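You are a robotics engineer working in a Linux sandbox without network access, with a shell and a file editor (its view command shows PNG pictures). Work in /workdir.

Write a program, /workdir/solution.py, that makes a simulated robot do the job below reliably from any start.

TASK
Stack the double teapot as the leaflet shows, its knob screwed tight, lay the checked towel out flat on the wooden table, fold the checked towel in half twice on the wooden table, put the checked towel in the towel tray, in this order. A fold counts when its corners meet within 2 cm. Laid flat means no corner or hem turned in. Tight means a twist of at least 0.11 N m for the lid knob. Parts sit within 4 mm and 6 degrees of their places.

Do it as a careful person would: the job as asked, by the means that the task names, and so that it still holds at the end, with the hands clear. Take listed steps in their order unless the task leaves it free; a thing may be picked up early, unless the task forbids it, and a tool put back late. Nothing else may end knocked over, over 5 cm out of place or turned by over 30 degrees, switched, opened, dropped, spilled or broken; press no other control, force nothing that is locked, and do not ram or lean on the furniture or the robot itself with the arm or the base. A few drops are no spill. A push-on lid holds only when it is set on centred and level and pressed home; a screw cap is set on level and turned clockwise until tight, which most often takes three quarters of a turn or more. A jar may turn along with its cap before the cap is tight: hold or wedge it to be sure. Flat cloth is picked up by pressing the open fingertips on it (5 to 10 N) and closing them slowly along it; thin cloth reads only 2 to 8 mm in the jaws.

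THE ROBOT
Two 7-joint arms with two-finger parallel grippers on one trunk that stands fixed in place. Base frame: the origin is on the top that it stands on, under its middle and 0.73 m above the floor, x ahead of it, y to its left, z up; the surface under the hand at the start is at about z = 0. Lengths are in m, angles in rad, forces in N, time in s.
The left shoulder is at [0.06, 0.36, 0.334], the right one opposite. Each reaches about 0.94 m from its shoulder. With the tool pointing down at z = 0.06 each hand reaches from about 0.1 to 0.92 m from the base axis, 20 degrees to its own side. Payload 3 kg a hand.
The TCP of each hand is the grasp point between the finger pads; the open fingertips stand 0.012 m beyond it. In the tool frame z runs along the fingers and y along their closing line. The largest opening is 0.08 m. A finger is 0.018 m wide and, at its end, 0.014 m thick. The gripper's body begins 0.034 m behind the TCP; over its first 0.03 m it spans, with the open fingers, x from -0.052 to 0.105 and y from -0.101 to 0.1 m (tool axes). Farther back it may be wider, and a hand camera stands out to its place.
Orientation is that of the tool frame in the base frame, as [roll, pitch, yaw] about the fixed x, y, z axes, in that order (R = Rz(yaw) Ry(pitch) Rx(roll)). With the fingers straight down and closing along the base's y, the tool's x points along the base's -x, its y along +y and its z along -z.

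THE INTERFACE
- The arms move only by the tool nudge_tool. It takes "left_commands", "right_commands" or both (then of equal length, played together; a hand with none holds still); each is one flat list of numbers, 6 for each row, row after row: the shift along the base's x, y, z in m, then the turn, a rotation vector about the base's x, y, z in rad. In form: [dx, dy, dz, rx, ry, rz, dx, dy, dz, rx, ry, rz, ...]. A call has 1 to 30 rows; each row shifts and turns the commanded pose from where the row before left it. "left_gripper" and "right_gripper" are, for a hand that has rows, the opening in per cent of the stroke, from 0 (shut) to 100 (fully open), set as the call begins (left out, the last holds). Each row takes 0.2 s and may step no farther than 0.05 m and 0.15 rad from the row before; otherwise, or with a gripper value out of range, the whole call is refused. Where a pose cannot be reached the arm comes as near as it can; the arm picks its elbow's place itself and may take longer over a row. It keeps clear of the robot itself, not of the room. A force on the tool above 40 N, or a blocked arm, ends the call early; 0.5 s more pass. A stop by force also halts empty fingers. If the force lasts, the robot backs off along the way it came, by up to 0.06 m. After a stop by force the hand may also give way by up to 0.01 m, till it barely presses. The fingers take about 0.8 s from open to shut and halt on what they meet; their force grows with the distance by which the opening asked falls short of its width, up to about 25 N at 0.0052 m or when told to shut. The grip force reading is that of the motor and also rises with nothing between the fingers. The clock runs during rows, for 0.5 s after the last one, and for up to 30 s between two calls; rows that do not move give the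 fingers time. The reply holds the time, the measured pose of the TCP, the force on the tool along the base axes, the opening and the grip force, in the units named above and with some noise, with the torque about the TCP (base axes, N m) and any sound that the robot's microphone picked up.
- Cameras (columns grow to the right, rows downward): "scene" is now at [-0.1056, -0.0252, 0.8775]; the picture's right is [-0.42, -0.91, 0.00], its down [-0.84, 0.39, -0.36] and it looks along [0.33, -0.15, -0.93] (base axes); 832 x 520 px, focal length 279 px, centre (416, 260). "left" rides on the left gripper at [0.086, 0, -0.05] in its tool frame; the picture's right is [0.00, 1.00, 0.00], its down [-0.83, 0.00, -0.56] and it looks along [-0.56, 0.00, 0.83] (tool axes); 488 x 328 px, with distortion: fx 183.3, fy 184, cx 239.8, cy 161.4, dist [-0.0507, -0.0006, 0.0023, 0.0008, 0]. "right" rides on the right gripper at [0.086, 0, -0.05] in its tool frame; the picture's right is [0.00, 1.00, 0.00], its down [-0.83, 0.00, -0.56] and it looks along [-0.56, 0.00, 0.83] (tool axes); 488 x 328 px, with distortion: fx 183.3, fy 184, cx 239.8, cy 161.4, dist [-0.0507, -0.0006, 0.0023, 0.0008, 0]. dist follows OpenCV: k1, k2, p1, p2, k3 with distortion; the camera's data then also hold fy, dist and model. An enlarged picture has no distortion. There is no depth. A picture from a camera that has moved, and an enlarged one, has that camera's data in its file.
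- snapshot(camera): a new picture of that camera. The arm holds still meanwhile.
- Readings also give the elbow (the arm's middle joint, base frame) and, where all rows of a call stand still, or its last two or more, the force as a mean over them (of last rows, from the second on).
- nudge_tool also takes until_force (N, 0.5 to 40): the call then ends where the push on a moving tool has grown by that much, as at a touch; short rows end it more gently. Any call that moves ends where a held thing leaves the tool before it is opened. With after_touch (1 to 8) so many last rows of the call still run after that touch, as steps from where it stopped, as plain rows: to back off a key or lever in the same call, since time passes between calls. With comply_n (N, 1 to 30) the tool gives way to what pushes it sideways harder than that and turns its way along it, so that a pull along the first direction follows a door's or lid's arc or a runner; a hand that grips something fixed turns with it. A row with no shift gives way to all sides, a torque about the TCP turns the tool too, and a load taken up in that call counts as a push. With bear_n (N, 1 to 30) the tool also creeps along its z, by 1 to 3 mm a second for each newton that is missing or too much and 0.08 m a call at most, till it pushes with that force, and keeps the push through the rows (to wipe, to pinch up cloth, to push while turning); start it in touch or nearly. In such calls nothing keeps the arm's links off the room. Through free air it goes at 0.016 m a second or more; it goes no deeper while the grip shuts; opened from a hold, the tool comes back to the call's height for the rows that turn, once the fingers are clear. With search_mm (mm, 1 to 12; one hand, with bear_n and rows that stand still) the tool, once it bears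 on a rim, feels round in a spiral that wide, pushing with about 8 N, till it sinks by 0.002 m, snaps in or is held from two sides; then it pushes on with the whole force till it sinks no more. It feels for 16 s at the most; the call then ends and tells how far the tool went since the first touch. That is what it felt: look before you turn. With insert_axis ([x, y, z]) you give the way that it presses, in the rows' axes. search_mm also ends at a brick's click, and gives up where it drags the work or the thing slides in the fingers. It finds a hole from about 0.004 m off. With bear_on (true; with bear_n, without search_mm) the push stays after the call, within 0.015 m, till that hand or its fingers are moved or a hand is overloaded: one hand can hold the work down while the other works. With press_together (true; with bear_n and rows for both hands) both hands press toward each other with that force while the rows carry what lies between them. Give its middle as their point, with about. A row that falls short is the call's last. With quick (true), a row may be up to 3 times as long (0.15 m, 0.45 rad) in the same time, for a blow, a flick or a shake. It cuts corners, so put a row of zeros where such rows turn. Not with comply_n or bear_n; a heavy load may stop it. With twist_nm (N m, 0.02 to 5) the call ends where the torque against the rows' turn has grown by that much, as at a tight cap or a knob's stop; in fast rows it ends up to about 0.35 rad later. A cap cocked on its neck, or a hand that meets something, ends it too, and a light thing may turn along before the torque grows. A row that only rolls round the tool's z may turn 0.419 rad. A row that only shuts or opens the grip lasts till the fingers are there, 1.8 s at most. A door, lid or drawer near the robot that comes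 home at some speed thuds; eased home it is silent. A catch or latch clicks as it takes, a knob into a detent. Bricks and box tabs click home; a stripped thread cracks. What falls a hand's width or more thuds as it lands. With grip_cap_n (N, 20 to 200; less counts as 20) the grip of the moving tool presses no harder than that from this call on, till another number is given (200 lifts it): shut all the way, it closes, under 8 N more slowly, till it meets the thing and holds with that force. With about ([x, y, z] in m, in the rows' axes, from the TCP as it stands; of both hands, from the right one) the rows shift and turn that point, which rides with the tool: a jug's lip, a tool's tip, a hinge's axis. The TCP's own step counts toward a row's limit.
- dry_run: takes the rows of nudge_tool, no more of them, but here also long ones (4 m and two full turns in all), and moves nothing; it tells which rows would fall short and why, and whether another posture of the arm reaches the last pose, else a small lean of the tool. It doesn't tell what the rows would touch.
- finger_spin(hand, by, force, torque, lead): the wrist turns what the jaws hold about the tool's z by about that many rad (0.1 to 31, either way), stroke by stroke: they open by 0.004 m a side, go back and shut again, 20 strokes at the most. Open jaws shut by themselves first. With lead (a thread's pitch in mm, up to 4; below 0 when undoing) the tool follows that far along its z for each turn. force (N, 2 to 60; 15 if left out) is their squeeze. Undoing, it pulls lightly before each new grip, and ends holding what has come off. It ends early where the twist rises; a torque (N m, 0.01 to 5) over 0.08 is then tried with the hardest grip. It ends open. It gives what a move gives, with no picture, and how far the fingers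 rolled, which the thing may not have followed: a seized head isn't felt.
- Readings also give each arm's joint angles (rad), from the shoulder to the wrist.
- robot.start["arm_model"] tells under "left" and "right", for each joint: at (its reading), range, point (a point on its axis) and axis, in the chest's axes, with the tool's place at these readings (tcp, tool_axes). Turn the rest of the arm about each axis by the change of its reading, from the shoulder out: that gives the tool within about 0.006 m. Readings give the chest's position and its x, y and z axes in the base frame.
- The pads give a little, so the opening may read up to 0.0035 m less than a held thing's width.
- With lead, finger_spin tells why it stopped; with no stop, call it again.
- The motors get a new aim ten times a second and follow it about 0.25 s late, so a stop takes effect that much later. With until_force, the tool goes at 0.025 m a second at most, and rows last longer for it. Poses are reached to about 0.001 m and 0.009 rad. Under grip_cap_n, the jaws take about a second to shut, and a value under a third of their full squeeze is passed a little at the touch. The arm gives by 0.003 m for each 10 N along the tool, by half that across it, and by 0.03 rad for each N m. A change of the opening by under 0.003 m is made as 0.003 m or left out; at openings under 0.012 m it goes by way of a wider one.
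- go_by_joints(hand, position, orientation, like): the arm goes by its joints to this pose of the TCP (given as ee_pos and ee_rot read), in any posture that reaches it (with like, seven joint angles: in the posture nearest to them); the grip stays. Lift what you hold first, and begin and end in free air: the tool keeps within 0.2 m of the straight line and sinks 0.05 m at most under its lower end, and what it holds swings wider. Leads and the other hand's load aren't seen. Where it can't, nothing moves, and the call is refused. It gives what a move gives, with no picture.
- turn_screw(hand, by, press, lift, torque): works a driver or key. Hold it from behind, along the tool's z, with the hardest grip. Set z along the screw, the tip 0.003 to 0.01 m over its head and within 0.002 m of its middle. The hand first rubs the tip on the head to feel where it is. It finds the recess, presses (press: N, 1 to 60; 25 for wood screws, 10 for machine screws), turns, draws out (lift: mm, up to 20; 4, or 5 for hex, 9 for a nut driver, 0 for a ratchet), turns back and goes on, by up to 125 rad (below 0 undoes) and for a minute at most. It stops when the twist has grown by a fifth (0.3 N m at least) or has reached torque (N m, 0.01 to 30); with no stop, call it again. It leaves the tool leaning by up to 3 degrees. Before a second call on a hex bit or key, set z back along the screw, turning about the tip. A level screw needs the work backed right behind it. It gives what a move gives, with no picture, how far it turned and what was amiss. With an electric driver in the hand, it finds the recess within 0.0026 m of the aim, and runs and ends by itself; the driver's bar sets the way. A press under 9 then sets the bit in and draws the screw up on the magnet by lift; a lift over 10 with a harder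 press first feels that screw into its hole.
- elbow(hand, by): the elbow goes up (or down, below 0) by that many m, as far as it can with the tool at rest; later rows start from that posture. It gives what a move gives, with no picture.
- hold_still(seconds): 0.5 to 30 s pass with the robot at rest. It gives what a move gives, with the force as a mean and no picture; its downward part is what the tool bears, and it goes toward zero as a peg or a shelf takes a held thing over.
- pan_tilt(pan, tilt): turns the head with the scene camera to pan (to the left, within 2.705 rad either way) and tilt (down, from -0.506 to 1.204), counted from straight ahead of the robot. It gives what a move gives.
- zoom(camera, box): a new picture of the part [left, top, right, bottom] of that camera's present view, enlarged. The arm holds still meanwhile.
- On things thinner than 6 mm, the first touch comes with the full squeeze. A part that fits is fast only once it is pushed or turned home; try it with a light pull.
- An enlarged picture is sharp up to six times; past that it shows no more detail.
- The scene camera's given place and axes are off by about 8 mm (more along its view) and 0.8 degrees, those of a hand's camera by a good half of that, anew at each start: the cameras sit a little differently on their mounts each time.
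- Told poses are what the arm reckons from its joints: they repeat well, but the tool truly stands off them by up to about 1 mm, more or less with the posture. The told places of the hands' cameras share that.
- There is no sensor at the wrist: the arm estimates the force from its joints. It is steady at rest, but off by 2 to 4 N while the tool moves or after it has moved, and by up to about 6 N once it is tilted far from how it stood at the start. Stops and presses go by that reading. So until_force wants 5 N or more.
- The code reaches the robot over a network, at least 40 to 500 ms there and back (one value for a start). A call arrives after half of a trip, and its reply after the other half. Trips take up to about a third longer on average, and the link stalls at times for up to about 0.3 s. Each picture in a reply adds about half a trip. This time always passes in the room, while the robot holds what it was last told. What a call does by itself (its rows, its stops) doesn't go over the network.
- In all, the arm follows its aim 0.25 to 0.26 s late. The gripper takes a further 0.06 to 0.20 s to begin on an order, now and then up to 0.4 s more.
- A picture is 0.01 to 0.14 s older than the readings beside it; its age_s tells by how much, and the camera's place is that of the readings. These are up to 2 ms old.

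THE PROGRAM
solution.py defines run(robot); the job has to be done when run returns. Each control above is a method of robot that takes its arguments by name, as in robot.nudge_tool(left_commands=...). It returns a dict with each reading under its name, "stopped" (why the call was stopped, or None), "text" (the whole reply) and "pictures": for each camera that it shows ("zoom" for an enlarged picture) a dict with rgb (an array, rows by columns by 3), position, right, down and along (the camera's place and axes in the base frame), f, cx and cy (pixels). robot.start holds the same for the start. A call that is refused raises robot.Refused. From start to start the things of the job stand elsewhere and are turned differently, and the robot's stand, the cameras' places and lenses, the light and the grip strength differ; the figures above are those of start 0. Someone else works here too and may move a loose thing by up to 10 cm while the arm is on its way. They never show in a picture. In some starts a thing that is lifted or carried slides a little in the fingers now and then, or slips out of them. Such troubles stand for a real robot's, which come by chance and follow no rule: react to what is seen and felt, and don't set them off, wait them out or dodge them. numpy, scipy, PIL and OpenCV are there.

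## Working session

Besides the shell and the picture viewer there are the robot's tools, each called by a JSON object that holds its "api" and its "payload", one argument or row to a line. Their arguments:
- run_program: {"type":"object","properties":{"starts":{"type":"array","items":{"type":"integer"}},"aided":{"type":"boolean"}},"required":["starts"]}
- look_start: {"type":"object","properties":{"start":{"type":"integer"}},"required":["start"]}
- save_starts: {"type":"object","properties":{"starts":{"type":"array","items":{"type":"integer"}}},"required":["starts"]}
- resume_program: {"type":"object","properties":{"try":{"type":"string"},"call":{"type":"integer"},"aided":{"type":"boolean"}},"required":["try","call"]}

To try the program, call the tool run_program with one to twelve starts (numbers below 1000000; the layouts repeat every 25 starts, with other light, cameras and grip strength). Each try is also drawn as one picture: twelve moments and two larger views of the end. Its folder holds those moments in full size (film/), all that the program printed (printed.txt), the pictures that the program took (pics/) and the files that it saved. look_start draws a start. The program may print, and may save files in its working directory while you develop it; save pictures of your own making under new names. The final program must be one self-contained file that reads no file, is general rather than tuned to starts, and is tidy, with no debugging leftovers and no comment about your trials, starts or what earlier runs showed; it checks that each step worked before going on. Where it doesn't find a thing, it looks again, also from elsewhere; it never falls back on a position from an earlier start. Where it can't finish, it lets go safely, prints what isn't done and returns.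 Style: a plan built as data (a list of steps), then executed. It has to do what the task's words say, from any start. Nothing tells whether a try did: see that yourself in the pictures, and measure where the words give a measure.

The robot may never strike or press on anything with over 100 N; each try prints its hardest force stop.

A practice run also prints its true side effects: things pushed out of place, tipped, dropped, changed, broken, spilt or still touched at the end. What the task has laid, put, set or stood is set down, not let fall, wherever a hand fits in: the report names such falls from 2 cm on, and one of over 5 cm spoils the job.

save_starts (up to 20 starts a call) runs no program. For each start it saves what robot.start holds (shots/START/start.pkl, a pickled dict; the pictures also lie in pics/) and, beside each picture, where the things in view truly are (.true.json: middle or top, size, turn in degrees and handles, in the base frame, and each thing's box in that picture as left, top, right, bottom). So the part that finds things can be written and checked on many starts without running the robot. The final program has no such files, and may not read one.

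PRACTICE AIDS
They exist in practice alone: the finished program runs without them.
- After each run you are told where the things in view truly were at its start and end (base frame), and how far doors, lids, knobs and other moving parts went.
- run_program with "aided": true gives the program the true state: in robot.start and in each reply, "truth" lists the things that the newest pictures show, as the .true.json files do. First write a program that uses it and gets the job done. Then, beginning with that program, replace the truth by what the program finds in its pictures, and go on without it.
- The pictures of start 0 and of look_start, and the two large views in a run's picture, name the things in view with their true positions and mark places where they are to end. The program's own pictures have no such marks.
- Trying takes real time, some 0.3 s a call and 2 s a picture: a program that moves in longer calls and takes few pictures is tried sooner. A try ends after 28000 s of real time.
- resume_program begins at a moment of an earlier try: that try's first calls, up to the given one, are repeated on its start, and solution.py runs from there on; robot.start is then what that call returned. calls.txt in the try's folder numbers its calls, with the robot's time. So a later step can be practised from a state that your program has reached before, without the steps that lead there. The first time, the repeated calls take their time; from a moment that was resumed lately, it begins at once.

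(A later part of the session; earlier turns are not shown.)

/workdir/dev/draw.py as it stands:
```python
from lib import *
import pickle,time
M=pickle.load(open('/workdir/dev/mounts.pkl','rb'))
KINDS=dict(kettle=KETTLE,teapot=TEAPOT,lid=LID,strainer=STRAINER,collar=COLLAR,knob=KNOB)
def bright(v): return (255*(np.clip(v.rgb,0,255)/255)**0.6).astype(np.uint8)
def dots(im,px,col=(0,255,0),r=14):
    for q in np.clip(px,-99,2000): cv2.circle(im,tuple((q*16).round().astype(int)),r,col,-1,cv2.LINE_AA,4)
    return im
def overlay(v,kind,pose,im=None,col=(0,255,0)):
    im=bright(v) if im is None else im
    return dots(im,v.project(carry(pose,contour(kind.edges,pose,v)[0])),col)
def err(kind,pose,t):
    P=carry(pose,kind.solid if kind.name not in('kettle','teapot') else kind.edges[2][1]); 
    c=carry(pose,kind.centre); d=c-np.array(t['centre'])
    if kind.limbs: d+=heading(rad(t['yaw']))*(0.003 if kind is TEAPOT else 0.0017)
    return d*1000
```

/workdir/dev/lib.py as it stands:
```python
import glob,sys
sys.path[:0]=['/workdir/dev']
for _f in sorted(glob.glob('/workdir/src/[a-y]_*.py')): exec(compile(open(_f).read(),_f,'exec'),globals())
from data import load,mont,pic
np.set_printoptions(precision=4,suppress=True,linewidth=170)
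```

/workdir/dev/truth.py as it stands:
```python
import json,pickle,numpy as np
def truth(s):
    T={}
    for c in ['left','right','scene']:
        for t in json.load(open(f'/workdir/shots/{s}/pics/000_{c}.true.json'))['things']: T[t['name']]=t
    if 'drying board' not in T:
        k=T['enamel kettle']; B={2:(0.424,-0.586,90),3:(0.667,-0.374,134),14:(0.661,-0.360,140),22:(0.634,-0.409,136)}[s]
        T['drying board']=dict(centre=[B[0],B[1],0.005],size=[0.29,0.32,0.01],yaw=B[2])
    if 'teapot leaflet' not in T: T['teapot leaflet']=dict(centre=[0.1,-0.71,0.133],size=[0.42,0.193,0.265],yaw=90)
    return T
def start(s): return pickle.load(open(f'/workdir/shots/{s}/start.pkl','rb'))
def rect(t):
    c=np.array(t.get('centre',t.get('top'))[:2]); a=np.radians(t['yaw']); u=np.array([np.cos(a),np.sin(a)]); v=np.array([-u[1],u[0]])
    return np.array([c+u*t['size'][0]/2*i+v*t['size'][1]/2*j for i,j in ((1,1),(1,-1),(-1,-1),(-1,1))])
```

```bash
cd /workdir && cat src/m_towel.py dev/x_t.py dev/x_dbg.py dev/x_e.py
```

```text
# ---------------------------------------------------------------- the towel

SPLAY = rad(12)
Form = namedtuple("Form", "name width depth slack")
SPREAD = Form("lying flat", SHORT, LONG, 0.016)
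HALVED = Form("neatly folded once", SHORT + 0.01, LONG / 2, 0.03)
QUARTERED = Form("neatly folded twice", 0.15, 0.2, 0.025)


def lane_ends(scene):
    """How far along the table the free lane between the tray and the teapot begins and ends."""
    along = scene.table.along
    last = scene.things[KETTLE].p @ along - KETTLE.radius
    return last - 0.41 if scene.tray is None else (carry(scene.tray, TRAY_RIM) @ along).max(), last


def lane(scene):
    first, last = lane_ends(scene)
    return min((first + last - 0.011) / 2, last - 0.216)


def in_lane(scene, back, height):
    """The point of the lane that is so far back from the table's edge."""
    return lane(scene) * scene.table.along + (scene.table.edge - back) * scene.table.out + UP * height


def look_at_towel(scene, reach=0.25):
    scene.outline = see_towel(scene, reach)
    return scene.outline.quadrangle(scene.table.along)


def lies(scene, form):
    """Whether the towel, as last seen, has this form."""
    corners = scene.outline.quadrangle(scene.table.along)
    return np.abs(sides_of(corners) - [form.width, form.depth] * 2).max() < form.slack and scene.outline.misfit(corners) < 0.022


def expect(scene, form):
    """The corners of the towel, which an earlier step should have given this form."""
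    if scene.outline is None:
        look_at_towel(scene)
    if not lies(scene, form):
        raise Undone("the towel is not " + form.name)
    return scene.outline.quadrangle(scene.table.along)


def confirm(scene, form):
    look_at_towel(scene, 0.07 + max(form.width, form.depth) * 0.45)
    if not lies(scene, form):
        raise Trouble("the towel is not " + form.name)


def hem_grip(scene, side, ends, points):
    """A grip across the hem at its left (0) or right (1) corner, or None if that side's hand cannot work there."""
    outward, inward = level(ends[side] - ends[1 - side]), np.cross(level(ends[1] - ends[0]), UP)
    options = (grip_at(ends[side] + 0.015 * inward - 0.016 * outward, outward, rad(lean)) for lean in (0, 8, 15, 23, 30))
    return next((grip for grip in options if workable(scene, scene.arms[side], grip, points)), None)


def swing_corner(scene, side, ends, points):
    """Slides one corner of the hem about the other to where its hand can take it; gives the corners' new places."""
    outward, inward = level(ends[side] - ends[1 - side]), np.cross(level(ends[1] - ends[0]), UP)
    pivot = ends[1 - side]

    def swung(pose, angle):
        return Pose(pivot + (pose.p - pivot) @ turned(angle).T, turned(angle) @ pose.R)

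    presses = [grip_at(ends[side] + 0.018 * inward - 0.05 * outward, camera, rad(lean)) for lean in (0, -8) for camera in (inward, -inward)]
    presses += [grip_at(ends[side] + 0.05 * inward - 0.04 * outward, outward, rad(lean)) for lean in (15, 23, 30)]
    for angle in sorted(rad(np.arange(-34.5, 35, 3)), key=abs):
        places = [swung(Pose(ends, np.eye(3)), angle - spare * np.sign(angle)).p for spare in (0, rad(4))]
        if all(hem_grip(scene, side, place, points) for place in places):
            for press in presses:
                if all(workable(scene, scene.right, pose, points) for pose in (press, swung(press, angle))):
                    slide(scene, scene.right, press, swung(press, angle))
                    return places[0]
    raise Trouble("the towel's hem is out of reach")


def take_hem(scene):
    """Takes a short side of the towel by its corners."""
    table, outline, points = scene.table, scene.outline, scene.obstacles()
    hems = [outline.quadrangle(table.along)[[3, 2]]] if outline.area > 0.9 * LONG * SHORT else []
    hems = [ends for ends in hems + outline.hems() if level(ends[1] - ends[0]) @ (table.along - table.out) > 0.4]
    if not hems:
        raise Trouble("no short side of the towel lies open")
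    ends = hems[0]
    for _ in range(4):
        grips = [hem_grip(scene, side, ends, points) for side in (0, 1)]
        if None not in grips:
            grips = dict(zip(scene.arms, grips))
            approach(scene, grips)
            return pinch(scene, grips)
        ends = swing_corner(scene, grips.index(None), ends, points)
        look_at_towel(scene)
        ends = np.array([scene.outline.corner_near(end) for end in ends])
    raise Trouble("the towel's hem is out of reach")


def lay_flat(scene):
    """Hangs the towel from a short side and lays it out toward the table's edge."""
    table = scene.table
    if scene.towel is None:
        scene.towel = in_lane(scene, 0.2, 0)
    look_at_towel(scene)
    if lies(scene, SPREAD):
        return
    take_hem(scene)
    hold = Hold(scene, scene.arms, slack=0.002)
    halfway = unit(hold.way + table.out)
    hold.move((in_lane(scene, 0.13, 0.2), halfway), (in_lane(scene, 0.06, 0.41), table.out, 10), speed=0.15)
    hold.drape(in_lane(scene, 0.055, 0.045), table.out, LONG - 0.015, (35, -10), speed=0.12)
    let_lie(scene, scene.arms, 0.07, 0.02 * table.out)
    scene.towel = in_lane(scene, 0.22, 0)
    confirm(scene, SPREAD)


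TUNE = dict(short=0.059, inset=0.019, z=0.026, sweep=(0.016,), room=0.15, off=0.025)


def fold_once(scene):
    """Lifts the flat towel by the middles of its long sides and lays it down doubled, its crease toward the table's edge."""
    table, arms, corners = scene.table, scene.arms, expect(scene, SPREAD)
    ends = (corners[:2] + corners[[3, 2]]) / 2 + 0.001 * table.out
    across = level(ends[1] - ends[0])
    grips = {arm: grip_at(end + side * 0.014 * across, -across) for arm, end, side in zip(arms, ends, (1, -1))}
    approach(scene, grips)
    pinch(scene, grips, 1, 0.0015)
    hold = Hold(scene, arms)
    hold.move((at_height(hold.middle, 0.22), hold.way), speed=0.1)
    hold.drape(in_lane(scene, 0.05, 0.025), table.out, LONG / 2, (20, 0), 0.04)
    let_lie(scene, arms, PINCH)
    scene.towel = in_lane(scene, 0.13, 0)
    confirm(scene, HALVED)


def fold_twice(scene):
    """Takes the doubled towel's end, draws it clear of the teapot and lays it over on the other end."""
    table, arms, left, right = scene.table, scene.arms, scene.left, scene.right
    corners = expect(scene, HALVED)
    way, across = level(corners[1] - corners[0]), level(corners[3] - corners[0])
    outward = np.cross(UP, across)
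    scoop(scene, END_SCOOP, {left: scoop_grip(END_SCOOP, corners[3] - 0.016 * across, outward, across, -SPLAY),
                             right: scoop_grip(END_SCOOP, corners[0] + 0.016 * across, outward, -across)}, outward)
    scene.rig.follow({arm: [Pose(at_height(arm.pose.p, 0.06), grip_at(0 * UP, side * across, -SPLAY).R)] for arm, side in zip(arms, (1, -1))}, speed=0.06)
    hold = Hold(scene, arms, -outward)
    drag = max(corners[1] @ table.along + TUNE["room"] - lane_ends(scene)[1], 0.0)
    start, mirrored = at_height(hold.middle - drag * way, 0.06), 2 * (hold.way @ way) * way - hold.way
    hold.move((start, hold.way), (at_height(start + 0.11 * way, 0.12), way), speed=0.08)
    corner = corner_in_view(right, corners[1] - (drag + 0.005) * way)
    seen(scene, corner)
    aside = np.cross(UP, way)
    end = at_height(corner - TUNE["short"] * way + TUNE["inset"] * aside - hold.poses(0 * UP, mirrored)[right].p, TUNE["z"])
    hold.move((end - 0.03 * way + 0.035 * UP, mirrored), speed=0.08)
    hold.move((end, mirrored), speed=0.04)
    stage(scene, "end")
    scene.rig.play({arm: [np.r_[way * 0.066 / 8, 0, 0, 0]] * 4 for arm in arms}, gap=0.066)
    stage(scene, "open")
    for height in TUNE["sweep"]:
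        low = at_height(end, TIPS + height)
        scene.rig.follow({arm: [hold.poses(at_height(low, z) + 0.033 * way, mirrored)[arm] for z in (low[2],)] for arm in arms}, speed=0.05)
        persist(scene.rig.follow, {arm: [pose] for arm, pose in hold.poses(low + (TUNE["short"] + 0.033 + 0.01) * way, mirrored).items()}, speed=0.05)
        scene.rig.follow({arm: [shifted(arm.pose, 0.02 * UP)] for arm in arms})
        stage(scene, "swept %s" % height)
    let_lie(scene, arms, PINCH)
    scene.towel = at_height(end - 0.02 * way, 0)
    confirm(scene, QUARTERED)


def find_the_tray(scene):
    """Measures the tray's place from above."""
    table = scene.table
    scene.travel(scene.left, PARKED, gap=STROKE)
    expected = in_lane(scene, 0.2, 0) - 0.31 * table.along if scene.tray is None else scene.tray.p
    for along, out in ((0.04, 0.02), (0.12, 0.06), (0.2, -0.05)):
        scene.travel(scene.right, overhead(scene, expected + along * table.along + out * table.out, 0.42), gap=STROKE)
        tray = find_tray([look_at_patch(scene, expected, 0.26, 0.26)])
        if tray is not None:
            scene.tray = tray
            return
    raise Trouble("the tray is not in view")


def put_in_tray(scene):
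    """Takes the folded towel by its spine and draws it over the rim into the tray."""
    arm, corners = scene.right, expect(scene, QUARTERED)
    across = level(corners[3] - corners[0])
    outward = np.cross(UP, across)
    middle = corners.mean(0) - TUNE["off"] * across
    spine = scene.outline.points[np.abs((scene.outline.points - middle) @ across) < 0.01]
    spine = middle + outward * ((spine - middle) @ outward).max()
    find_the_tray(scene)
    scoop(scene, SPINE_SCOOP, {arm: scoop_grip(SPINE_SCOOP, spine, outward, -across)}, outward)
    stage(scene, "held")
    hold = Hold(scene, [arm], outward)
    way = scene.tray.R[:, 0] * np.sign(scene.tray.R[:, 0] @ outward)
    rim = scene.tray.p - TRAY_HALF[0] * way - (TUNE["off"] - 0.01) * np.cross(way, UP)

    def stop(depth, height, lean=0):
        return at_height(rim + depth * way, height), way, lean

    hold.move(stop(-0.05, 0.03), stop(-0.02, 0.07), stop(0.04, 0.07), speed=0.05)
    stage(scene, "up")
    for depth, lean in ((0.145, 0), (0.14, -15), (0.135, -25), (0.128, -30)):
        stops = [stop(0.095, 0.06, lean / 2), stop(depth, 0.03 - 0.0006 * lean, lean), stop(depth, 0.1, lean)]
        if scene.rig.allows(hold.paths(stops)):
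            break
    hold.move(*stops[:2], speed=0.05)
    let_lie(scene, [arm], 0.04)
    stage(scene, "free")
    scene.towel = scene.tray.p
    look_at_towel(scene, 0.17)
    if (np.abs(carry(inverse(scene.tray), scene.outline.points)[:, :2]) > TRAY_HALF + 0.005).any():
        raise Trouble("the towel is not wholly in the tray")


def probe(scene, label):
    pass


def seen(scene, corner):
    pass


def stage(scene, label):
    pass


def peek(arm):
    pass


def note(grips):
    pass


# ---- towel harness
_L={0: [0.5923, 0.0338, 0.3231], 1: [0.6083, -0.0785, 0.3212], 2: [0.4851, -0.0084, 0.3271], 3: [0.6003, -0.0188, 0.306], 4: [0.6047, 0.0371, 0.3303], 5: [0.4834, -0.0389, 0.3798], 6: [0.6394, 0.0254, 0.3905], 7: [0.5347, 0.0123, 0.3251], 8: [0.5367, -0.0232, 0.3087], 9: [0.5669, 0.0525, 0.3565], 10: [0.557, -0.0549, 0.3454], 11: [0.5328, 0.0478, 0.3874], 12: [0.5755, 0.0202, 0.2984], 13: [0.6123, 0.01, 0.343], 14: [0.4835, -0.0402, 0.3624], 15: [0.6558, 0.0258, 0.3743], 16: [0.6169, -0.0519, 0.2944], 17: [0.5571, -0.0508, 0.3551], 18: [0.5583, -0.0457, 0.3456], 19: [0.5971, -0.0014, 0.3179], 20: [0.5279, -0.0221, 0.2838], 21: [0.4845, 0.0264, 0.3851], 22: [0.5513, -0.0948, 0.3177], 23: [0.4846, 0.0174, 0.3115], 24: [0.5566, -0.0557, 0.3205]}
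def which(robot): return min(_L,key=lambda s:np.linalg.norm(np.array(_L[s])-robot.start['left_ee_pos']))
def ts(p):
    T=_S[0].table; return str(np.round(np.asarray(p)@np.array([T.along,T.out,UP]).T*1000).astype(int).tolist()).replace(' ','')
def truth(): return np.array(_TR['checked towel']['own_corners'])
def spread(C): return int(1000*max(norm(a-b) for a in C for b in C))
def _look(r,sc,*a):
    m='%.4f %s mis %.0f c%d'%(sc.outline.area,np.round(1000*sides_of(r)).astype(int),1000*sc.outline.misfit(r),_N[0])
    if 'checked towel' in _TR:
        C=truth(); A=sc.outline.area
        if A>0.09: m+=' open %s top %s z %s'%(_TR['checked towel']['lies_open'],_TR['checked towel']['top_z'],(1000*C[[0,3],2]).astype(int))
        elif norm(C[0]-C[1])<0.08 and norm(C[0]-C[3])>0.2: m+=' F1 %s %s hem %s'%(ts(C[0]-C[1]),ts(C[3]-C[2]),ts(r[:2].mean(0)-C.mean(0)))
        elif spread(C)<250: m+=' F2 %d %s z%.0f'%(spread(C),ts(C-getattr(sc,'corner',C.mean(0))*[1,1,0]),1000*_TR['checked towel']['top_z'])
    if sc.outline.area>0.075 or 'F' in m or sc.outline.area<0.05: log('  see',m)
_wrap('look_at_towel',_look)
_wrap('pinch',lambda r,sc,g,*a:log('  pinch',*['%s %.1f %s'%(a.name[0],1000*a.gap,a.noted) for a in g]))
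def note(g):
    for a in g: a.noted='(F%.0f z%.1f)'%(a.reading('wrist_force')[2],1000*(a.pose.p[2]-g[a].p[2]))
_wrap('slide',lambda r,sc,a,g,goal,*k:log('  slide',ts(goal.p-g.p),'checked towel' in _TR and len(sc.outline.points)<520 and 0 or ''))
def peek(a): a.rig.call('zoom',camera=a.name,box=[120,110,360,271])
def quick_survey(sc):
    PARTS.clear(); survey(sc); T=sc.table
    if 0: log('edge err %.0f facing %.1f'%(1000*(T.edge-np.array(_TR['wooden table']['top'])@T.out-0.395),np.degrees(T.facing)+90-_TR['wooden table']['yaw']),'tray',sc.tray is not None and ts(sc.tray.p-at_height(_TR['towel tray'].get('top',_TR['towel tray'].get('centre')),0)),'leaflet',sc.leaflet is not None)
    sc.right.go(within_reach(sc.right,Pose(at_height(sc.right.pose.p,0.3),sc.right.pose.R))); sc.things=finished_stack(sc)
def fake_scene(robot,n=None):
    """scene from the truth of start n (< 25); calibrates the camera unless an earlier run did"""
    n=which(robot) if n is None else n; w=_W[n]; sc=Scene(robot); sc.n=n; P=lambda k,z=0,a=0:Pose(at_height(w[k],z),turned(rad(w[k][2]+a)))
    tb=sc.table=Table.__new__(Table); f=rad(w['table'][2]-90); tb.facing=f; tb.out,tb.along=heading(f),heading(f-np.pi/2); tb.edge=P('table').p@tb.out+0.395
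    sc.board=P('board',0,-90); l=P('leaflet',0,-90); sc.leaflet=shifted(l,l.R@[0.0965,0,0]); sc.tray=P('tray'); k=P('kettle',BOARD_TOP); sc.things[KETTLE]=shifted(k,0.0017*k.R[:,0])
    if n in _M: sc.right.mount,sc.right.wood=np.array(_M[n][0]),np.array(_M[n][1])
    else:
        sc.travel(sc.left,PARKED,gap=STROKE); sc.travel(sc.right,overhead(sc,in_lane(sc,0.25,0)),gap=STROKE); look(sc.right); calibrate(sc)
        __import__('json').dump([sc.right.mount.tolist(),sc.right.wood.tolist()],open('mount.json','w'))
        sc.right.go(within_reach(sc.right,Pose(at_height(sc.right.pose.p,0.3),sc.right.pose.R)))
    for kind in HANDLING: sc.things[kind]=seat_of(kind,sc.things)
    sc.towel=in_lane(sc,0.2,0); return sc
def tiny(sc,at=None,r=0.2):
    P=getattr(sc,'cam',None) or sc.rig.call('snapshot',camera='scene')['pictures']['scene']; sc.cam=P
    d=(sc.towel if at is None else at)-np.array(P['position']); z=d@P['along']; u=P['f']*(d@P['right'])/z+P['cx']; v=P['f']*(d@P['down'])/z+P['cy']; r=P['f']*r/z
    sc.rig.call('zoom',camera='scene',box=[int(x) for x in (max(u-1.6*r,0),max(v-r,0),u+1.6*r,v+r)]); return truth()
def resumed(robot):
    n={95:17,126:3,91:0,124:22,143:0,179:22,186:3,142:0,177:0,178:22,185:3}[int(round(robot.start['t']))]; sc=fake_scene(robot,n); sc.towel=in_lane(sc,0.13,0); look_at_towel(sc,0.19); return sc
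def state(sc,label,arm=None):
    C=tiny(sc,r=0.16); o=getattr(sc,'origin',None)
    if o is None: o=sc.origin=C[0]*[1,1,0]
    log('  ',label,spread(C),ts(C-o)); return C
def packet(robot,n):
    sc=fake_scene(robot,n); sc.towel=in_lane(sc,0.14,0); return sc
def shove(sc,arm,start,way,steps,gap,cam=None,label='push',z=0.0005):
    cam=way if cam is None else cam
    grip=max((grip_at(start,cam*s) for s in (1,-1)),key=lambda g:-abs(arm.roll(g)))
    sc.travel(arm,shifted(grip,UP*0.03),gap=gap); press_on(arm,grip,0); arm.nudge(UP*z,1)
    for d in steps:
        persist(arm.go,shifted(arm.pose,way*d),speed=0.03); state(sc,label)
    peek(arm)
    arm.go(shifted(arm.pose,-way*0.008),within_reach(arm,shifted(arm.pose,UP*0.05-way*0.008)),speed=0.1)
def rel(sc,label,o=None):
    C=tiny(sc,r=0.2); log('  ',label,ts(C-(sc.right.pose.p*[1,1,0] if o is None else o))); return C
_wrap('scoop',lambda r,sc,k,g,*a:log('  scoop',*['%s %.1f %s'%(a.name[0],1000*a.gap,a.noted) for a in g]))
def seen(sc,corner):
    sc.corner=corner
    if 'checked towel' in _TR: C=truth(); log('  corner',ts(C[2:]-corner),'held',ts(C[:2]-sc.right.pose.p))
def stage(sc,label):
    if label not in STAGES: return
    sc.right.rig.call('zoom',camera='right',box=[0,30,488,358-30]) if label in('held','up','down','free') else peek(sc.right)
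    if 'checked towel' in _TR: C=truth(); o=getattr(sc,'corner',C[2]*[1,1,0]); log('  ',label,spread(C),ts(C-o),'tcp',ts(min(sc.arms,key=lambda a:norm(a.pose.p-o)).pose.p-o))
def probe(sc,label):
    if not getattr(sc,'probing',0): return
    sc.right.rig.call('zoom',camera='right',box=[60,70,420,312]); C=truth()
    log('  ',label,ts(C-sc.base),'F%.0f z%.1f'%(sc.right.reading('wrist_force')[2],1000*(sc.right.pose.p[2]-TIPS)))
STAGES=('held',)


# ---- development tracing
import time as _time, traceback as _tb
np.set_printoptions(precision=4, suppress=True, linewidth=170)
VERBOSE = 0
def print(*a): pass
_LOG = open('log.txt', 'w'); _S = []; _TR = {}
_NAMES = dict(kettle='enamel kettle', teapot='enamel teapot', strainer='tea strainer', lid='teapot lid', knob='lid knob', collar='knob collar')
def log(*a):
    __import__('builtins').print('%.0f' % float(_S[0].rig.state['t']) if _S else '', *a, file=_LOG, flush=True)
def _mm(v): return '(' + ' '.join('%.1f' % (1000 * x) for x in v) + ')'
def _err(kind, pose):
    t = _TR.get(_NAMES[kind.name])
    if not t: return ''
    d = carry(pose, kind.centre) - t['centre']
    if kind.limbs: d += heading(rad(t['yaw'])) * (0.003 if kind is TEAPOT else 0.0017)
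    return 'err' + _mm(d) + ' tilt %.0f/%s' % (np.degrees(tilt_of(pose)), t['tilt'])
_Scene_init = Scene.__init__
def _init(self, robot):
    if 'arm_model' not in robot.start:
        robot.start['arm_model'] = {'left': {'point': [[0.06, 0.36, 0]]}, 'right': {'point': [[0.06, -0.36, 0]]}}; robot.start['chest position'] = [0, 0, 0.334]
    _Scene_init(self, robot); _S.append(self)
Scene.__init__ = _init
_call = Rig.call; _N = [0, 0]
def _traced_call(self, control, **kw):
    r = _call(self, control, **kw); _N[0] += 1; _N[1] += control == 'zoom'
    for t in r.get('truth') or []: _TR[t['name']] = t
    extra = [x for x in r['text'].split('\n') if 'heard' in x or 'short' in x or 'reach' in x]
    if r['stopped'] and 'limit at 40' in r['stopped']: log('   spike',r['stopped'][8:28],_N[0])
    elif (r['stopped'] and 'as was asked' not in r['stopped']) or extra: log('   call', _N[0], str(r['stopped'])[8:80], [x[:10] + x[-90:] for x in extra], r.get('right_ee_pos'))
    return r
Rig.call = _traced_call
def _wrap(name, show):
    f = globals()[name]
    def g(*a, **k):
        t0 = _time.process_time(); r = f(*a, **k); m = show(r, *a, **k)
        if m: log(name, m, '[c%d p%d %.1fs]' % (_N[0], _N[1], _time.process_time() - t0))
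        return r
    globals()[name] = g
if 0: _wrap('fit', lambda r, kind, poses, views, span, rise=1, *a, **k: None if span == 0.015 or span == 0.016 else '%s %.2f %s %s' % (kind.name, r[0], _mm(r[1].p), _err(kind, r[1])))
if 0: _wrap('calibrate', lambda r, s: _mm(s.right.mount))
if 0: _wrap('detect', lambda r, kind, *a: kind.name + str([(round(float(q), 2), p.p[:2].round(3).tolist()) for q, p in r]))
if VERBOSE: _wrap('choose_grasp', lambda r, s, kind, pose, things, leans=0, *a, **k: None if leans == (0,) else kind.name + (' None' if r is None else ' lean %.0f tilt %.0f roll %.0f' % (np.degrees(angle_between(-r.R[:, 2], pose.R[:, 2])), np.degrees(angle_between(r.R[:, 2], -UP)), np.degrees(s.right.roll(r)))))
if VERBOSE: _wrap('pick', lambda r, s, kind, tool: 'gap %.4f' % s.right.gap)
if VERBOSE: _wrap('feel_way', lambda r, arm, g, *a, **k: '%s dz %.1f' % (r, 1000 * (arm.pose.p[2] - g.p[2])))
if VERBOSE: _wrap('set_down', lambda r, s, g: _mm(s.right.pose.p))
if VERBOSE: _wrap('seen_in_hand', lambda r, s, v: _err(s.right.load.kind, compose(s.right.pose, s.right.load.pose)))
_trouble_with = trouble_with
def trouble_with(scene, name, action, *a):
    t0 = _N[0]; t = _trouble_with(scene, name, action, *a)
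    if t is not None: log('TROUBLE', name[:22], '|', str(t)[:90], 'c%d-%d' % (t0, _N[0]))
    elif name not in ('backing off', 'letting go'): _OK.append('%s c%d' % (name.split()[2 if name.startswith('put the') or name.startswith('set') else 0], _N[0])); _done(scene, name)
    return t
_OK = []
def _done(scene, name):
    if name.startswith('screw') or name.endswith('the tray'): log('ok', *_OK); _OK.clear()
_allows = Rig.allows
def _traced_allows(self, paths): _N[0] += 1; return _allows(self, paths)
Rig.allows = _traced_allows
def side(sc,label):
    sc.right.rig.call('zoom',camera='right',box=[0,0,488,328]); C=truth(); log('  ',label,spread(C),ts(C-C[2]*[1,1,0]),'tcp',ts(sc.right.pose.p-C[2]*[1,1,0]))
def run(robot):
    t=int(round(robot.start['t'])); sc=fake_scene(robot,{143:0,179:22,186:3,142:0,178:22,185:3}[t]); sc.towel=in_lane(sc,0.14,0); look_at_towel(sc,0.15); left,right=sc.arms
    corners=sc.outline.quadrangle(sc.table.along); across=level(corners[3]-corners[0]); outward=np.cross(UP,across); two,gap=VAR[sc.n]
    kind=Scoop(gap,0.0,0.002,0.0)
    def spine(off):
        m=corners.mean(0)-off*across; P=sc.outline.points[np.abs((sc.outline.points-m)@across)<0.01]; return m+outward*((P-m)@outward).max()
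    grips={left:scoop_grip(kind,spine(-0.088),outward,across,-SPLAY),right:scoop_grip(kind,spine(0.072),outward,-across,-SPLAY)} if two else {right:scoop_grip(kind,spine(0.03),outward,-across)}
    scoop(sc,kind,grips,outward,3); side(sc,'held'); arms=list(grips)
    hold=Hold(sc,arms,outward); way=sc.tray.R[:,0]*np.sign(sc.tray.R[:,0]@outward); rim=sc.tray.p-TRAY_HALF[0]*way+(0.0 if two else -0.02)*np.cross(way,UP)
    stop=lambda d,z,l=0:(at_height(rim+d*way,z),way,l)
    hold.move(stop(-0.06,0.035),stop(-0.04,0.075),stop(0.02,0.075),speed=0.05); side(sc,'up')
    for depth in np.arange(0.175-gap,0.04,-0.01):
        if sc.rig.allows(hold.paths([stop(depth-0.02,0.06),stop(depth,0.03),stop(depth+0.02,0.03),stop(depth+0.01,0.07)])): break
    hold.move(stop(depth-0.02,0.06),stop(depth,0.032),speed=0.05); side(sc,'in %.3f'%depth)
    for a in arms: press_on(a,Pose(at_height(a.pose.p,0.018),a.pose.R),3)
    note(grips); side(sc,'pinned %s'%[a.noted for a in arms])
    for g in (0.02,0.04): persist(sc.rig.play,{a:[np.r_[way*0.005,0,0,0]]*2 for a in arms},gap=g)
    sc.rig.follow({a:[shifted(a.pose,0.04*UP-0.01*way)] for a in arms},speed=0.05); side(sc,'free')
VAR={0:(0,0.076),22:(1,0.055),3:(1,0.055)}
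```

```bash
cd /workdir && cut -c1-190 runs/091_start57/log.txt | tail -22; cut -c1-190 runs/091_start69/log.txt | tail -12; cat dev/gen.py; cat dev/t_lay.py | head -40; ls dev shots | head -80 | tr '\n' ' '
```

```text
429    call 263  ['right handthe arm can: row 2 (row 2: the arm would meet the other arm; short by 0.007 m and 0.0 rad)'] [0.3105, -0.0421, 0.0429]
429 TROUBLE backing off | the right arm falls short c261-263
436   see 0.0587 [299 204 284 204] mis 12 c266 F1 [-10,-3,-1] [-6,6,0] hem [2,-3,-3]
460   scoop l 3.4 (F4 z-0.1) r 4.2 (F1 z0.2)
465   corner [[-2,-2,4],[-7,4,2]] held [[0,-9,-8],[-1,-6,-4]]
484   see 0.0318 [159 185 142 211] mis 23 c294 F2 33 [[5,4,12],[23,14,3],[-2,-3,2],[-8,3,1]] z29
484 TROUBLE fold the towel again | the towel is not neatly folded twice c263-294
486   see 0.0317 [158 184 141 213] mis 24 c297 F2 33 [[5,4,12],[23,14,3],[-2,-3,2],[-8,3,1]] z29
486 TROUBLE fold the towel again | the towel is not neatly folded once c294-297
486 TROUBLE fold the towel once | the towel is not lying flat c297-297
488   see 0.0319 [158 184 141 211] mis 26 c300 F2 33 [[5,4,12],[23,14,3],[-2,-3,2],[-8,3,1]] z29
488 TROUBLE lay the towel out flat | no short side of the towel lies open c297-300
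490   see 0.0318 [159 182 142 212] mis 25 c303 F2 33 [[5,4,12],[23,14,3],[-2,-3,2],[-8,3,1]] z29
490 TROUBLE lay the towel out flat | no short side of the towel lies open c300-303
492   see 0.0318 [158 182 142 210] mis 25 c306 F2 33 [[5,4,12],[23,14,3],[-2,-3,2],[-8,3,1]] z29
492 TROUBLE lay the towel out flat | no short side of the towel lies open c303-306
494   see 0.0317 [158 183 142 212] mis 24 c309 F2 33 [[5,4,12],[23,14,3],[-2,-3,2],[-8,3,1]] z29
494 TROUBLE lay the towel out flat | no short side of the towel lies open c306-309
496   see 0.0318 [157 183 140 208] mis 26 c312 F2 33 [[5,4,12],[23,14,3],[-2,-3,2],[-8,3,1]] z29
496 TROUBLE lay the towel out flat | no short side of the towel lies open c309-312
498   see 0.0318 [160 182 141 210] mis 25 c315 F2 33 [[5,4,12],[23,14,3],[-2,-3,2],[-8,3,1]] z29
498 TROUBLE lay the towel out flat | no short side of the towel lies open c312-315
457   see 0.0311 [149 183 142 210] mis 15 c268 F2 26 [[8,7,13],[14,8,10],[-3,-2,2],[-11,5,1]] z27
461    call 270  ['right handthe arm can: row 8 (row 8: the arm would meet the other arm; short by 0.006 m and 0.0 rad)'] [0.2286, 0.1113, 0.4018]
461 TROUBLE put the towel in the t | the right arm falls short c268-270
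464   see 0.0309 [149 184 141 208] mis 16 c273 F2 26 [[8,7,13],[14,8,10],[-3,-2,2],[-11,5,1]] z27
468    call 275  ['right handthe arm can: row 8 (row 8: the arm would meet the other arm; short by 0.007 m and 0.0 rad)'] [0.2301, 0.1074, 0.409]
468 TROUBLE put the towel in the t | the right arm falls short c270-275
471   see 0.0310 [148 187 142 210] mis 13 c278 F2 26 [[8,7,13],[14,8,10],[-3,-2,2],[-11,5,1]] z27
474    call 280  ['right handthe arm can: row 8 (row 8: the arm would meet the other arm; short by 0.005 m and 0.0 rad)'] [0.2287, 0.1087, 0.41]
474 TROUBLE put the towel in the t | the right arm falls short c275-280
478   see 0.0311 [150 185 142 210] mis 14 c283 F2 26 [[8,7,13],[14,8,10],[-3,-2,2],[-11,5,1]] z27
482    call 285  ['right handthe arm can: row 9 (row 9: the arm would meet the other arm; short by 0.037 m and 0.0 rad)'] [0.2209, 0.1154, 0.4116]
482 TROUBLE put the towel in the t | the right arm falls short c280-285
"""writes dev/x_state.py: true layouts and the mounts measured in earlier runs"""
import glob,json,re,sys,os; sys.path.insert(0,'/workdir/dev')
from truth import truth,start
W={}
for n in range(25):
    T=truth(n); t=T['towel tray']; k=T['enamel kettle']; b=T['drying board']; l=T['teapot leaflet']; w=T['wooden table']
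    W[n]=dict(table=w['top'][:2]+[w['yaw']],tray=t.get('top',t.get('centre'))[:2]+[t['yaw']],kettle=k['centre'][:2]+[k['yaw']],board=b['centre'][:2]+[b['yaw']],leaflet=l['centre'][:2]+[l['yaw']])
M={}
for f in sorted(glob.glob('/workdir/runs/*/mount.json')): M[int(re.search(r'start(\d+)',f)[1])]=json.load(open(f))
open('/workdir/dev/x_state.py','w').write('\n_W=%r\n_M=%r\n'%(W,M))
from mock import *
for n in range(25):
    b,sc=build(n,np.random.default_rng(0)); sc.things=finished_stack(sc); C=np.array(truth(n)['checked towel']['own_corners'])*[1,1,0]; pts=sc.obstacles(); ends=C[[0,3]]; out=[]
    lib.slide=lambda s,grip,goal:out.append('slide %d %d'%(1000*(goal.p-grip.p)@sc.table.along,1000*(goal.p-grip.p)@sc.table.out))
    try:
        for _ in range(3):
            g=[hem_grip(sc,i,ends,pts) for i in (0,1)]
            if None not in g: break
            out.append(g.index(None)); ends=swing_corner(sc,g.index(None),ends,pts)
        sc.rig.follow({sc.right:[within_reach(sc.right,Pose(sc.things[KETTLE].p+UP*0.3,tool_rot(sc.right.azimuth(sc.things[KETTLE].p)+2)))],sc.left:[PARKED]})
        out.append('A'); sc.travel(sc.left,PARKED); sc.travel(sc.right,overhead(sc,in_lane(sc,0.2,0),0.365)); out.append('B')
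        for a,p in zip(sc.arms[::-1],g[::-1]): sc.travel(a,shifted(p,UP*0.05),gap=0.05)
        out=[o for o in out if o not in ('A','B')]
    except Trouble as t: print(n,out,t); continue
    if out: print(n,*out,[int(np.degrees(angle_between(p.R[:,2],-UP))+.5) for p in g])
dev: base.py data.py draw.py gen.py inst.pkl last lib.py maps.py mock.py mont.py mounts.pkl mp rect.py t1.py t_cal.py t_close.py t_col.py t_flat.py t_glob.py t_hem.py t_hue.py t_lay.py t_prof.py t_prof2.py t_side.py t_table.py t_tw.py truth.py vis.py x_dbg.py x_e.py x_gather.py x_p.py x_reach.py x_s.py x_screw.py x_stack.py x_state.py x_t.py x_tq.py x_tw.py x_z.py  shots: 0 1 10 11 12 13 14 15 16 17 18 19 2 20 21 22 23 24 3 4 5 6 7 8 9 
```

```bash
cd /workdir && cut -c1-150 runs/091_start52/log.txt | head -8; cut -c1-150 runs/091_start60/log.txt | head -8; cat dev/mock.py | head -60; cat dev/t_close.py | head -30; ls runs/091_start52 runs/091_start52/pics | tr '\n' ' '; tail -3 runs/091_start52/calls.txt | cut -c1-200
```

```text
24 TROUBLE move parts that would  | no place from which to look at the collar c16-16
36 TROUBLE move parts that would  | no place from which to look at the collar c18-18
38 TROUBLE move parts that would  | no place from which to look at the collar c20-20
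41 TROUBLE move parts that would  | no place from which to look at the collar c22-22
24 TROUBLE move parts that would  | no place from which to look at the strainer c16-16
36 TROUBLE move parts that would  | no place from which to look at the strainer c18-18
39 TROUBLE move parts that would  | no place from which to look at the strainer c20-20
43 TROUBLE move parts that would  | no place from which to look at the strainer c22-22
"""Planner test without vision or physics: python dev/mock.py [layouts]"""
import sys; sys.path.insert(0,'/workdir/dev')
import lib; from lib import *
from truth import truth,start
G=lib.__dict__; exec(open('/workdir/src/z_plan.py').read(),G)
N={KETTLE:'enamel kettle',TEAPOT:'enamel teapot',STRAINER:'tea strainer',LID:'teapot lid',KNOB:'lid knob',COLLAR:'knob collar'}
class Bot:
    class Refused(Exception): pass
    def __init__(s,st): s.start={k:v for k,v in st.items() if k!='pictures'}; s.st=dict(s.start); s.rows=0; s.out=0
    def nudge_tool(s,**a):
        for h in('left','right'):
            if h+'_commands' not in a: continue
            p=np.array(s.st[h+'_ee_pos']); R=Rotation.from_euler('xyz',s.st[h+'_ee_rot']).as_matrix(); arm=getattr(s.scene,h)
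            for r in np.reshape(a[h+'_commands'],(-1,6)):
                assert norm(r[:3])<=0.05 and (norm(r[3:])<=0.15 or norm(r[3:5])<1e-9 and abs(r[5])<=0.419),r
                p=p+r[:3]; R=turn(r[3:])@R; s.rows+=1; s.out=max(s.out,arm.joints(Pose(p,R))[2]-0.712)
            s.st[h+'_ee_pos']=p; s.st[h+'_ee_rot']=Rotation.from_matrix(R).as_euler('xyz')
            if h+'_gripper' in a:
                g=a[h+'_gripper']*0.0008
                if g==0:
                    k=min(s.scene.things,key=lambda k:norm(carry(s.scene.things[k],UP*(HANDLING[k].touch if k in HANDLING else 9))-p)); g=HANDLING[k].width
                s.st[h+'_finger_gap']=g
        return dict(s.st,stopped=None,text='')
def build(n,rng,jitter=0):
    T=truth(n); b=Bot(start(n)); sc=b.scene=Scene(b); sy=rad(T['wooden table']['yaw']-90)
    tb=Table.__new__(Table); tb.facing=sy; tb.out,tb.along=heading(sy),heading(sy-np.pi/2); c=np.array(T['wooden table']['top']); tb.edge=c@tb.out+0.395
    tb.top=(abs((GRID-c)@tb.out)<0.395)&(abs((GRID-c)@tb.along)<0.69); sc.table=tb
    sc.board=Pose(at_height(T['drying board']['centre'],0),turned(rad(T['drying board']['yaw']-90)))
    t=T['teapot leaflet']; R=turned(rad(t['yaw']-90)); sc.leaflet=Pose(at_height(t['centre'],0)+R@[0.0965,0,0],R)
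    t=T['towel tray']; sc.tray=Pose(at_height(t.get('top',t.get('centre')),0),turned(rad(t['yaw'])))
    for k,m in N.items():
        t=T[m]; c=np.array(t['centre']); l=carry(inverse(sc.board),c); e=abs(l[:2])-BOARD_HALF
        d=np.r_[np.maximum(e,0)*np.sign(l[:2]),0] if (e>0).all() else np.eye(3)[e.argmax()]*np.sign(l[e.argmax()]); d=sc.board.R@unit(d)
        if t['tilt']>60: d=heading(rng.uniform(0,7))
        R=swing(UP,np.cos(rad(t['tilt']))*UP+np.sin(rad(t['tilt']))*d)@turned(rad(t['yaw'])); p=c-R@k.centre; p[2]=t['foot_top_z'][0]-(k.solid@R[2]).min()
        sc.things[k]=Pose(p,R)
    pts=sc.obstacles(); tb.bare=tb.top&(cKDTree(pts[:,:2]).query(GRID[...,:2])[0]>0.015)&(norm(GRID-T['checked towel']['centre'])>0.17)
    return b,sc
def m_inspect(scene,kind,pose): close_views(scene,kind,pose); scene.things[kind]=pose; return True
G.update(look=lambda *a:None,inspect=m_inspect,fit=lambda k,p,*a,**kw:(1,p[0]),seen_in_hand=lambda *a:None,quality=lambda *a:1,feel_way=lambda arm,g,*a,**k:arm.go(g) or True)
_pick=G['pick']; notes=[]
def m_pick(sc,k,tool):
    notes.append('%s%.0f/%.0f'%(k.name[:2],np.degrees(angle_between(-tool.R[:,2],sc.things[k].R[:,2])),np.degrees(angle_between(tool.R[:,2],-UP)))); _pick(sc,k,tool)
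G['pick']=m_pick
if __name__=='__main__':
    import time
    for i,n in enumerate([int(a) for a in sys.argv[1:]] or range(25)):
        b,sc=build(n,np.random.default_rng(i)); notes.clear(); t0=time.time()
        sc.rig.follow({sc.right:[overhead(sc,sc.things[KETTLE].p,0.25)]}); b.out=0
        try:
            for step in G['PLAN'][1:7]: step.action(sc,*step.arguments)
        except Trouble as t: notes.append('TROUBLE '+str(t))
        print(n,*notes,'rows',b.rows,'out %.3f'%b.out,'%.0fs'%(time.time()-t0))
from draw import *
rng=np.random.default_rng(1); bad=[]
for s in range(25,37):
    D=load(s); wood=wood_hue(D['wide']['rgb']); o=f'{s} {wood.round(2)}'; t0=time.time()
    for n in ('teapot','strainer','lid','collar','knob'):
        k=KINDS[n]; t=D['T'][n]; V=[View(p,M[s],wood) for p in D[n]]
        mid=np.array(t['centre'])+rng.uniform(-0.005,0.005,3)
        q,p=fit(k,[k.resting(mid,a) for a in k.axes],V,0.012,thorough=True); e=err(k,p,t); tl=np.degrees(tilt_of(p))
        o+=f" |{n[:2]} {q:.2f} {e[0]:.1f},{e[1]:.1f},{e[2]:.1f} t{tl:.0f}/{t['tilt']}"
        if k.limbs: w,p=with_limbs(k,p,V); o+=f" y{np.degrees(wrap(bearing(p.R[:,0])-rad(t['yaw']))):.1f} {w:.2f}"
        if abs(tl-t['tilt'])>3 or q<0.45: bad+=[overlay(v,k,p) for v in V]
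    print(o,f'{time.time()-t0:.1f}s')
if bad: mont(bad[:12],4,sc=0.7)
runs/091_start52: calls.txt film film.png log.txt pics printed.txt solution.py  runs/091_start52/pics: 000_left.json 000_left.png 000_right.json 000_right.png 000_scene.json 000_scene.png 002_zoom.json 002_zoom.png 005_zoom.json 005_zoom.png 006_zoom.json 006_zoom.png 007_zoom.json 007_zoom.png 008_zoom.json 008_zoom.png 009_zoom.json 009_zoom.png 011_zoom.json 011_zoom.png 014_zoom.json 014_zoom.png 016_zoom.json 016_zoom.png 019_zoom.json 019_zoom.png 20 38.3 s nudge_tool
21 39.6 s nudge_tool
22 41.1 s nudge_tool
```

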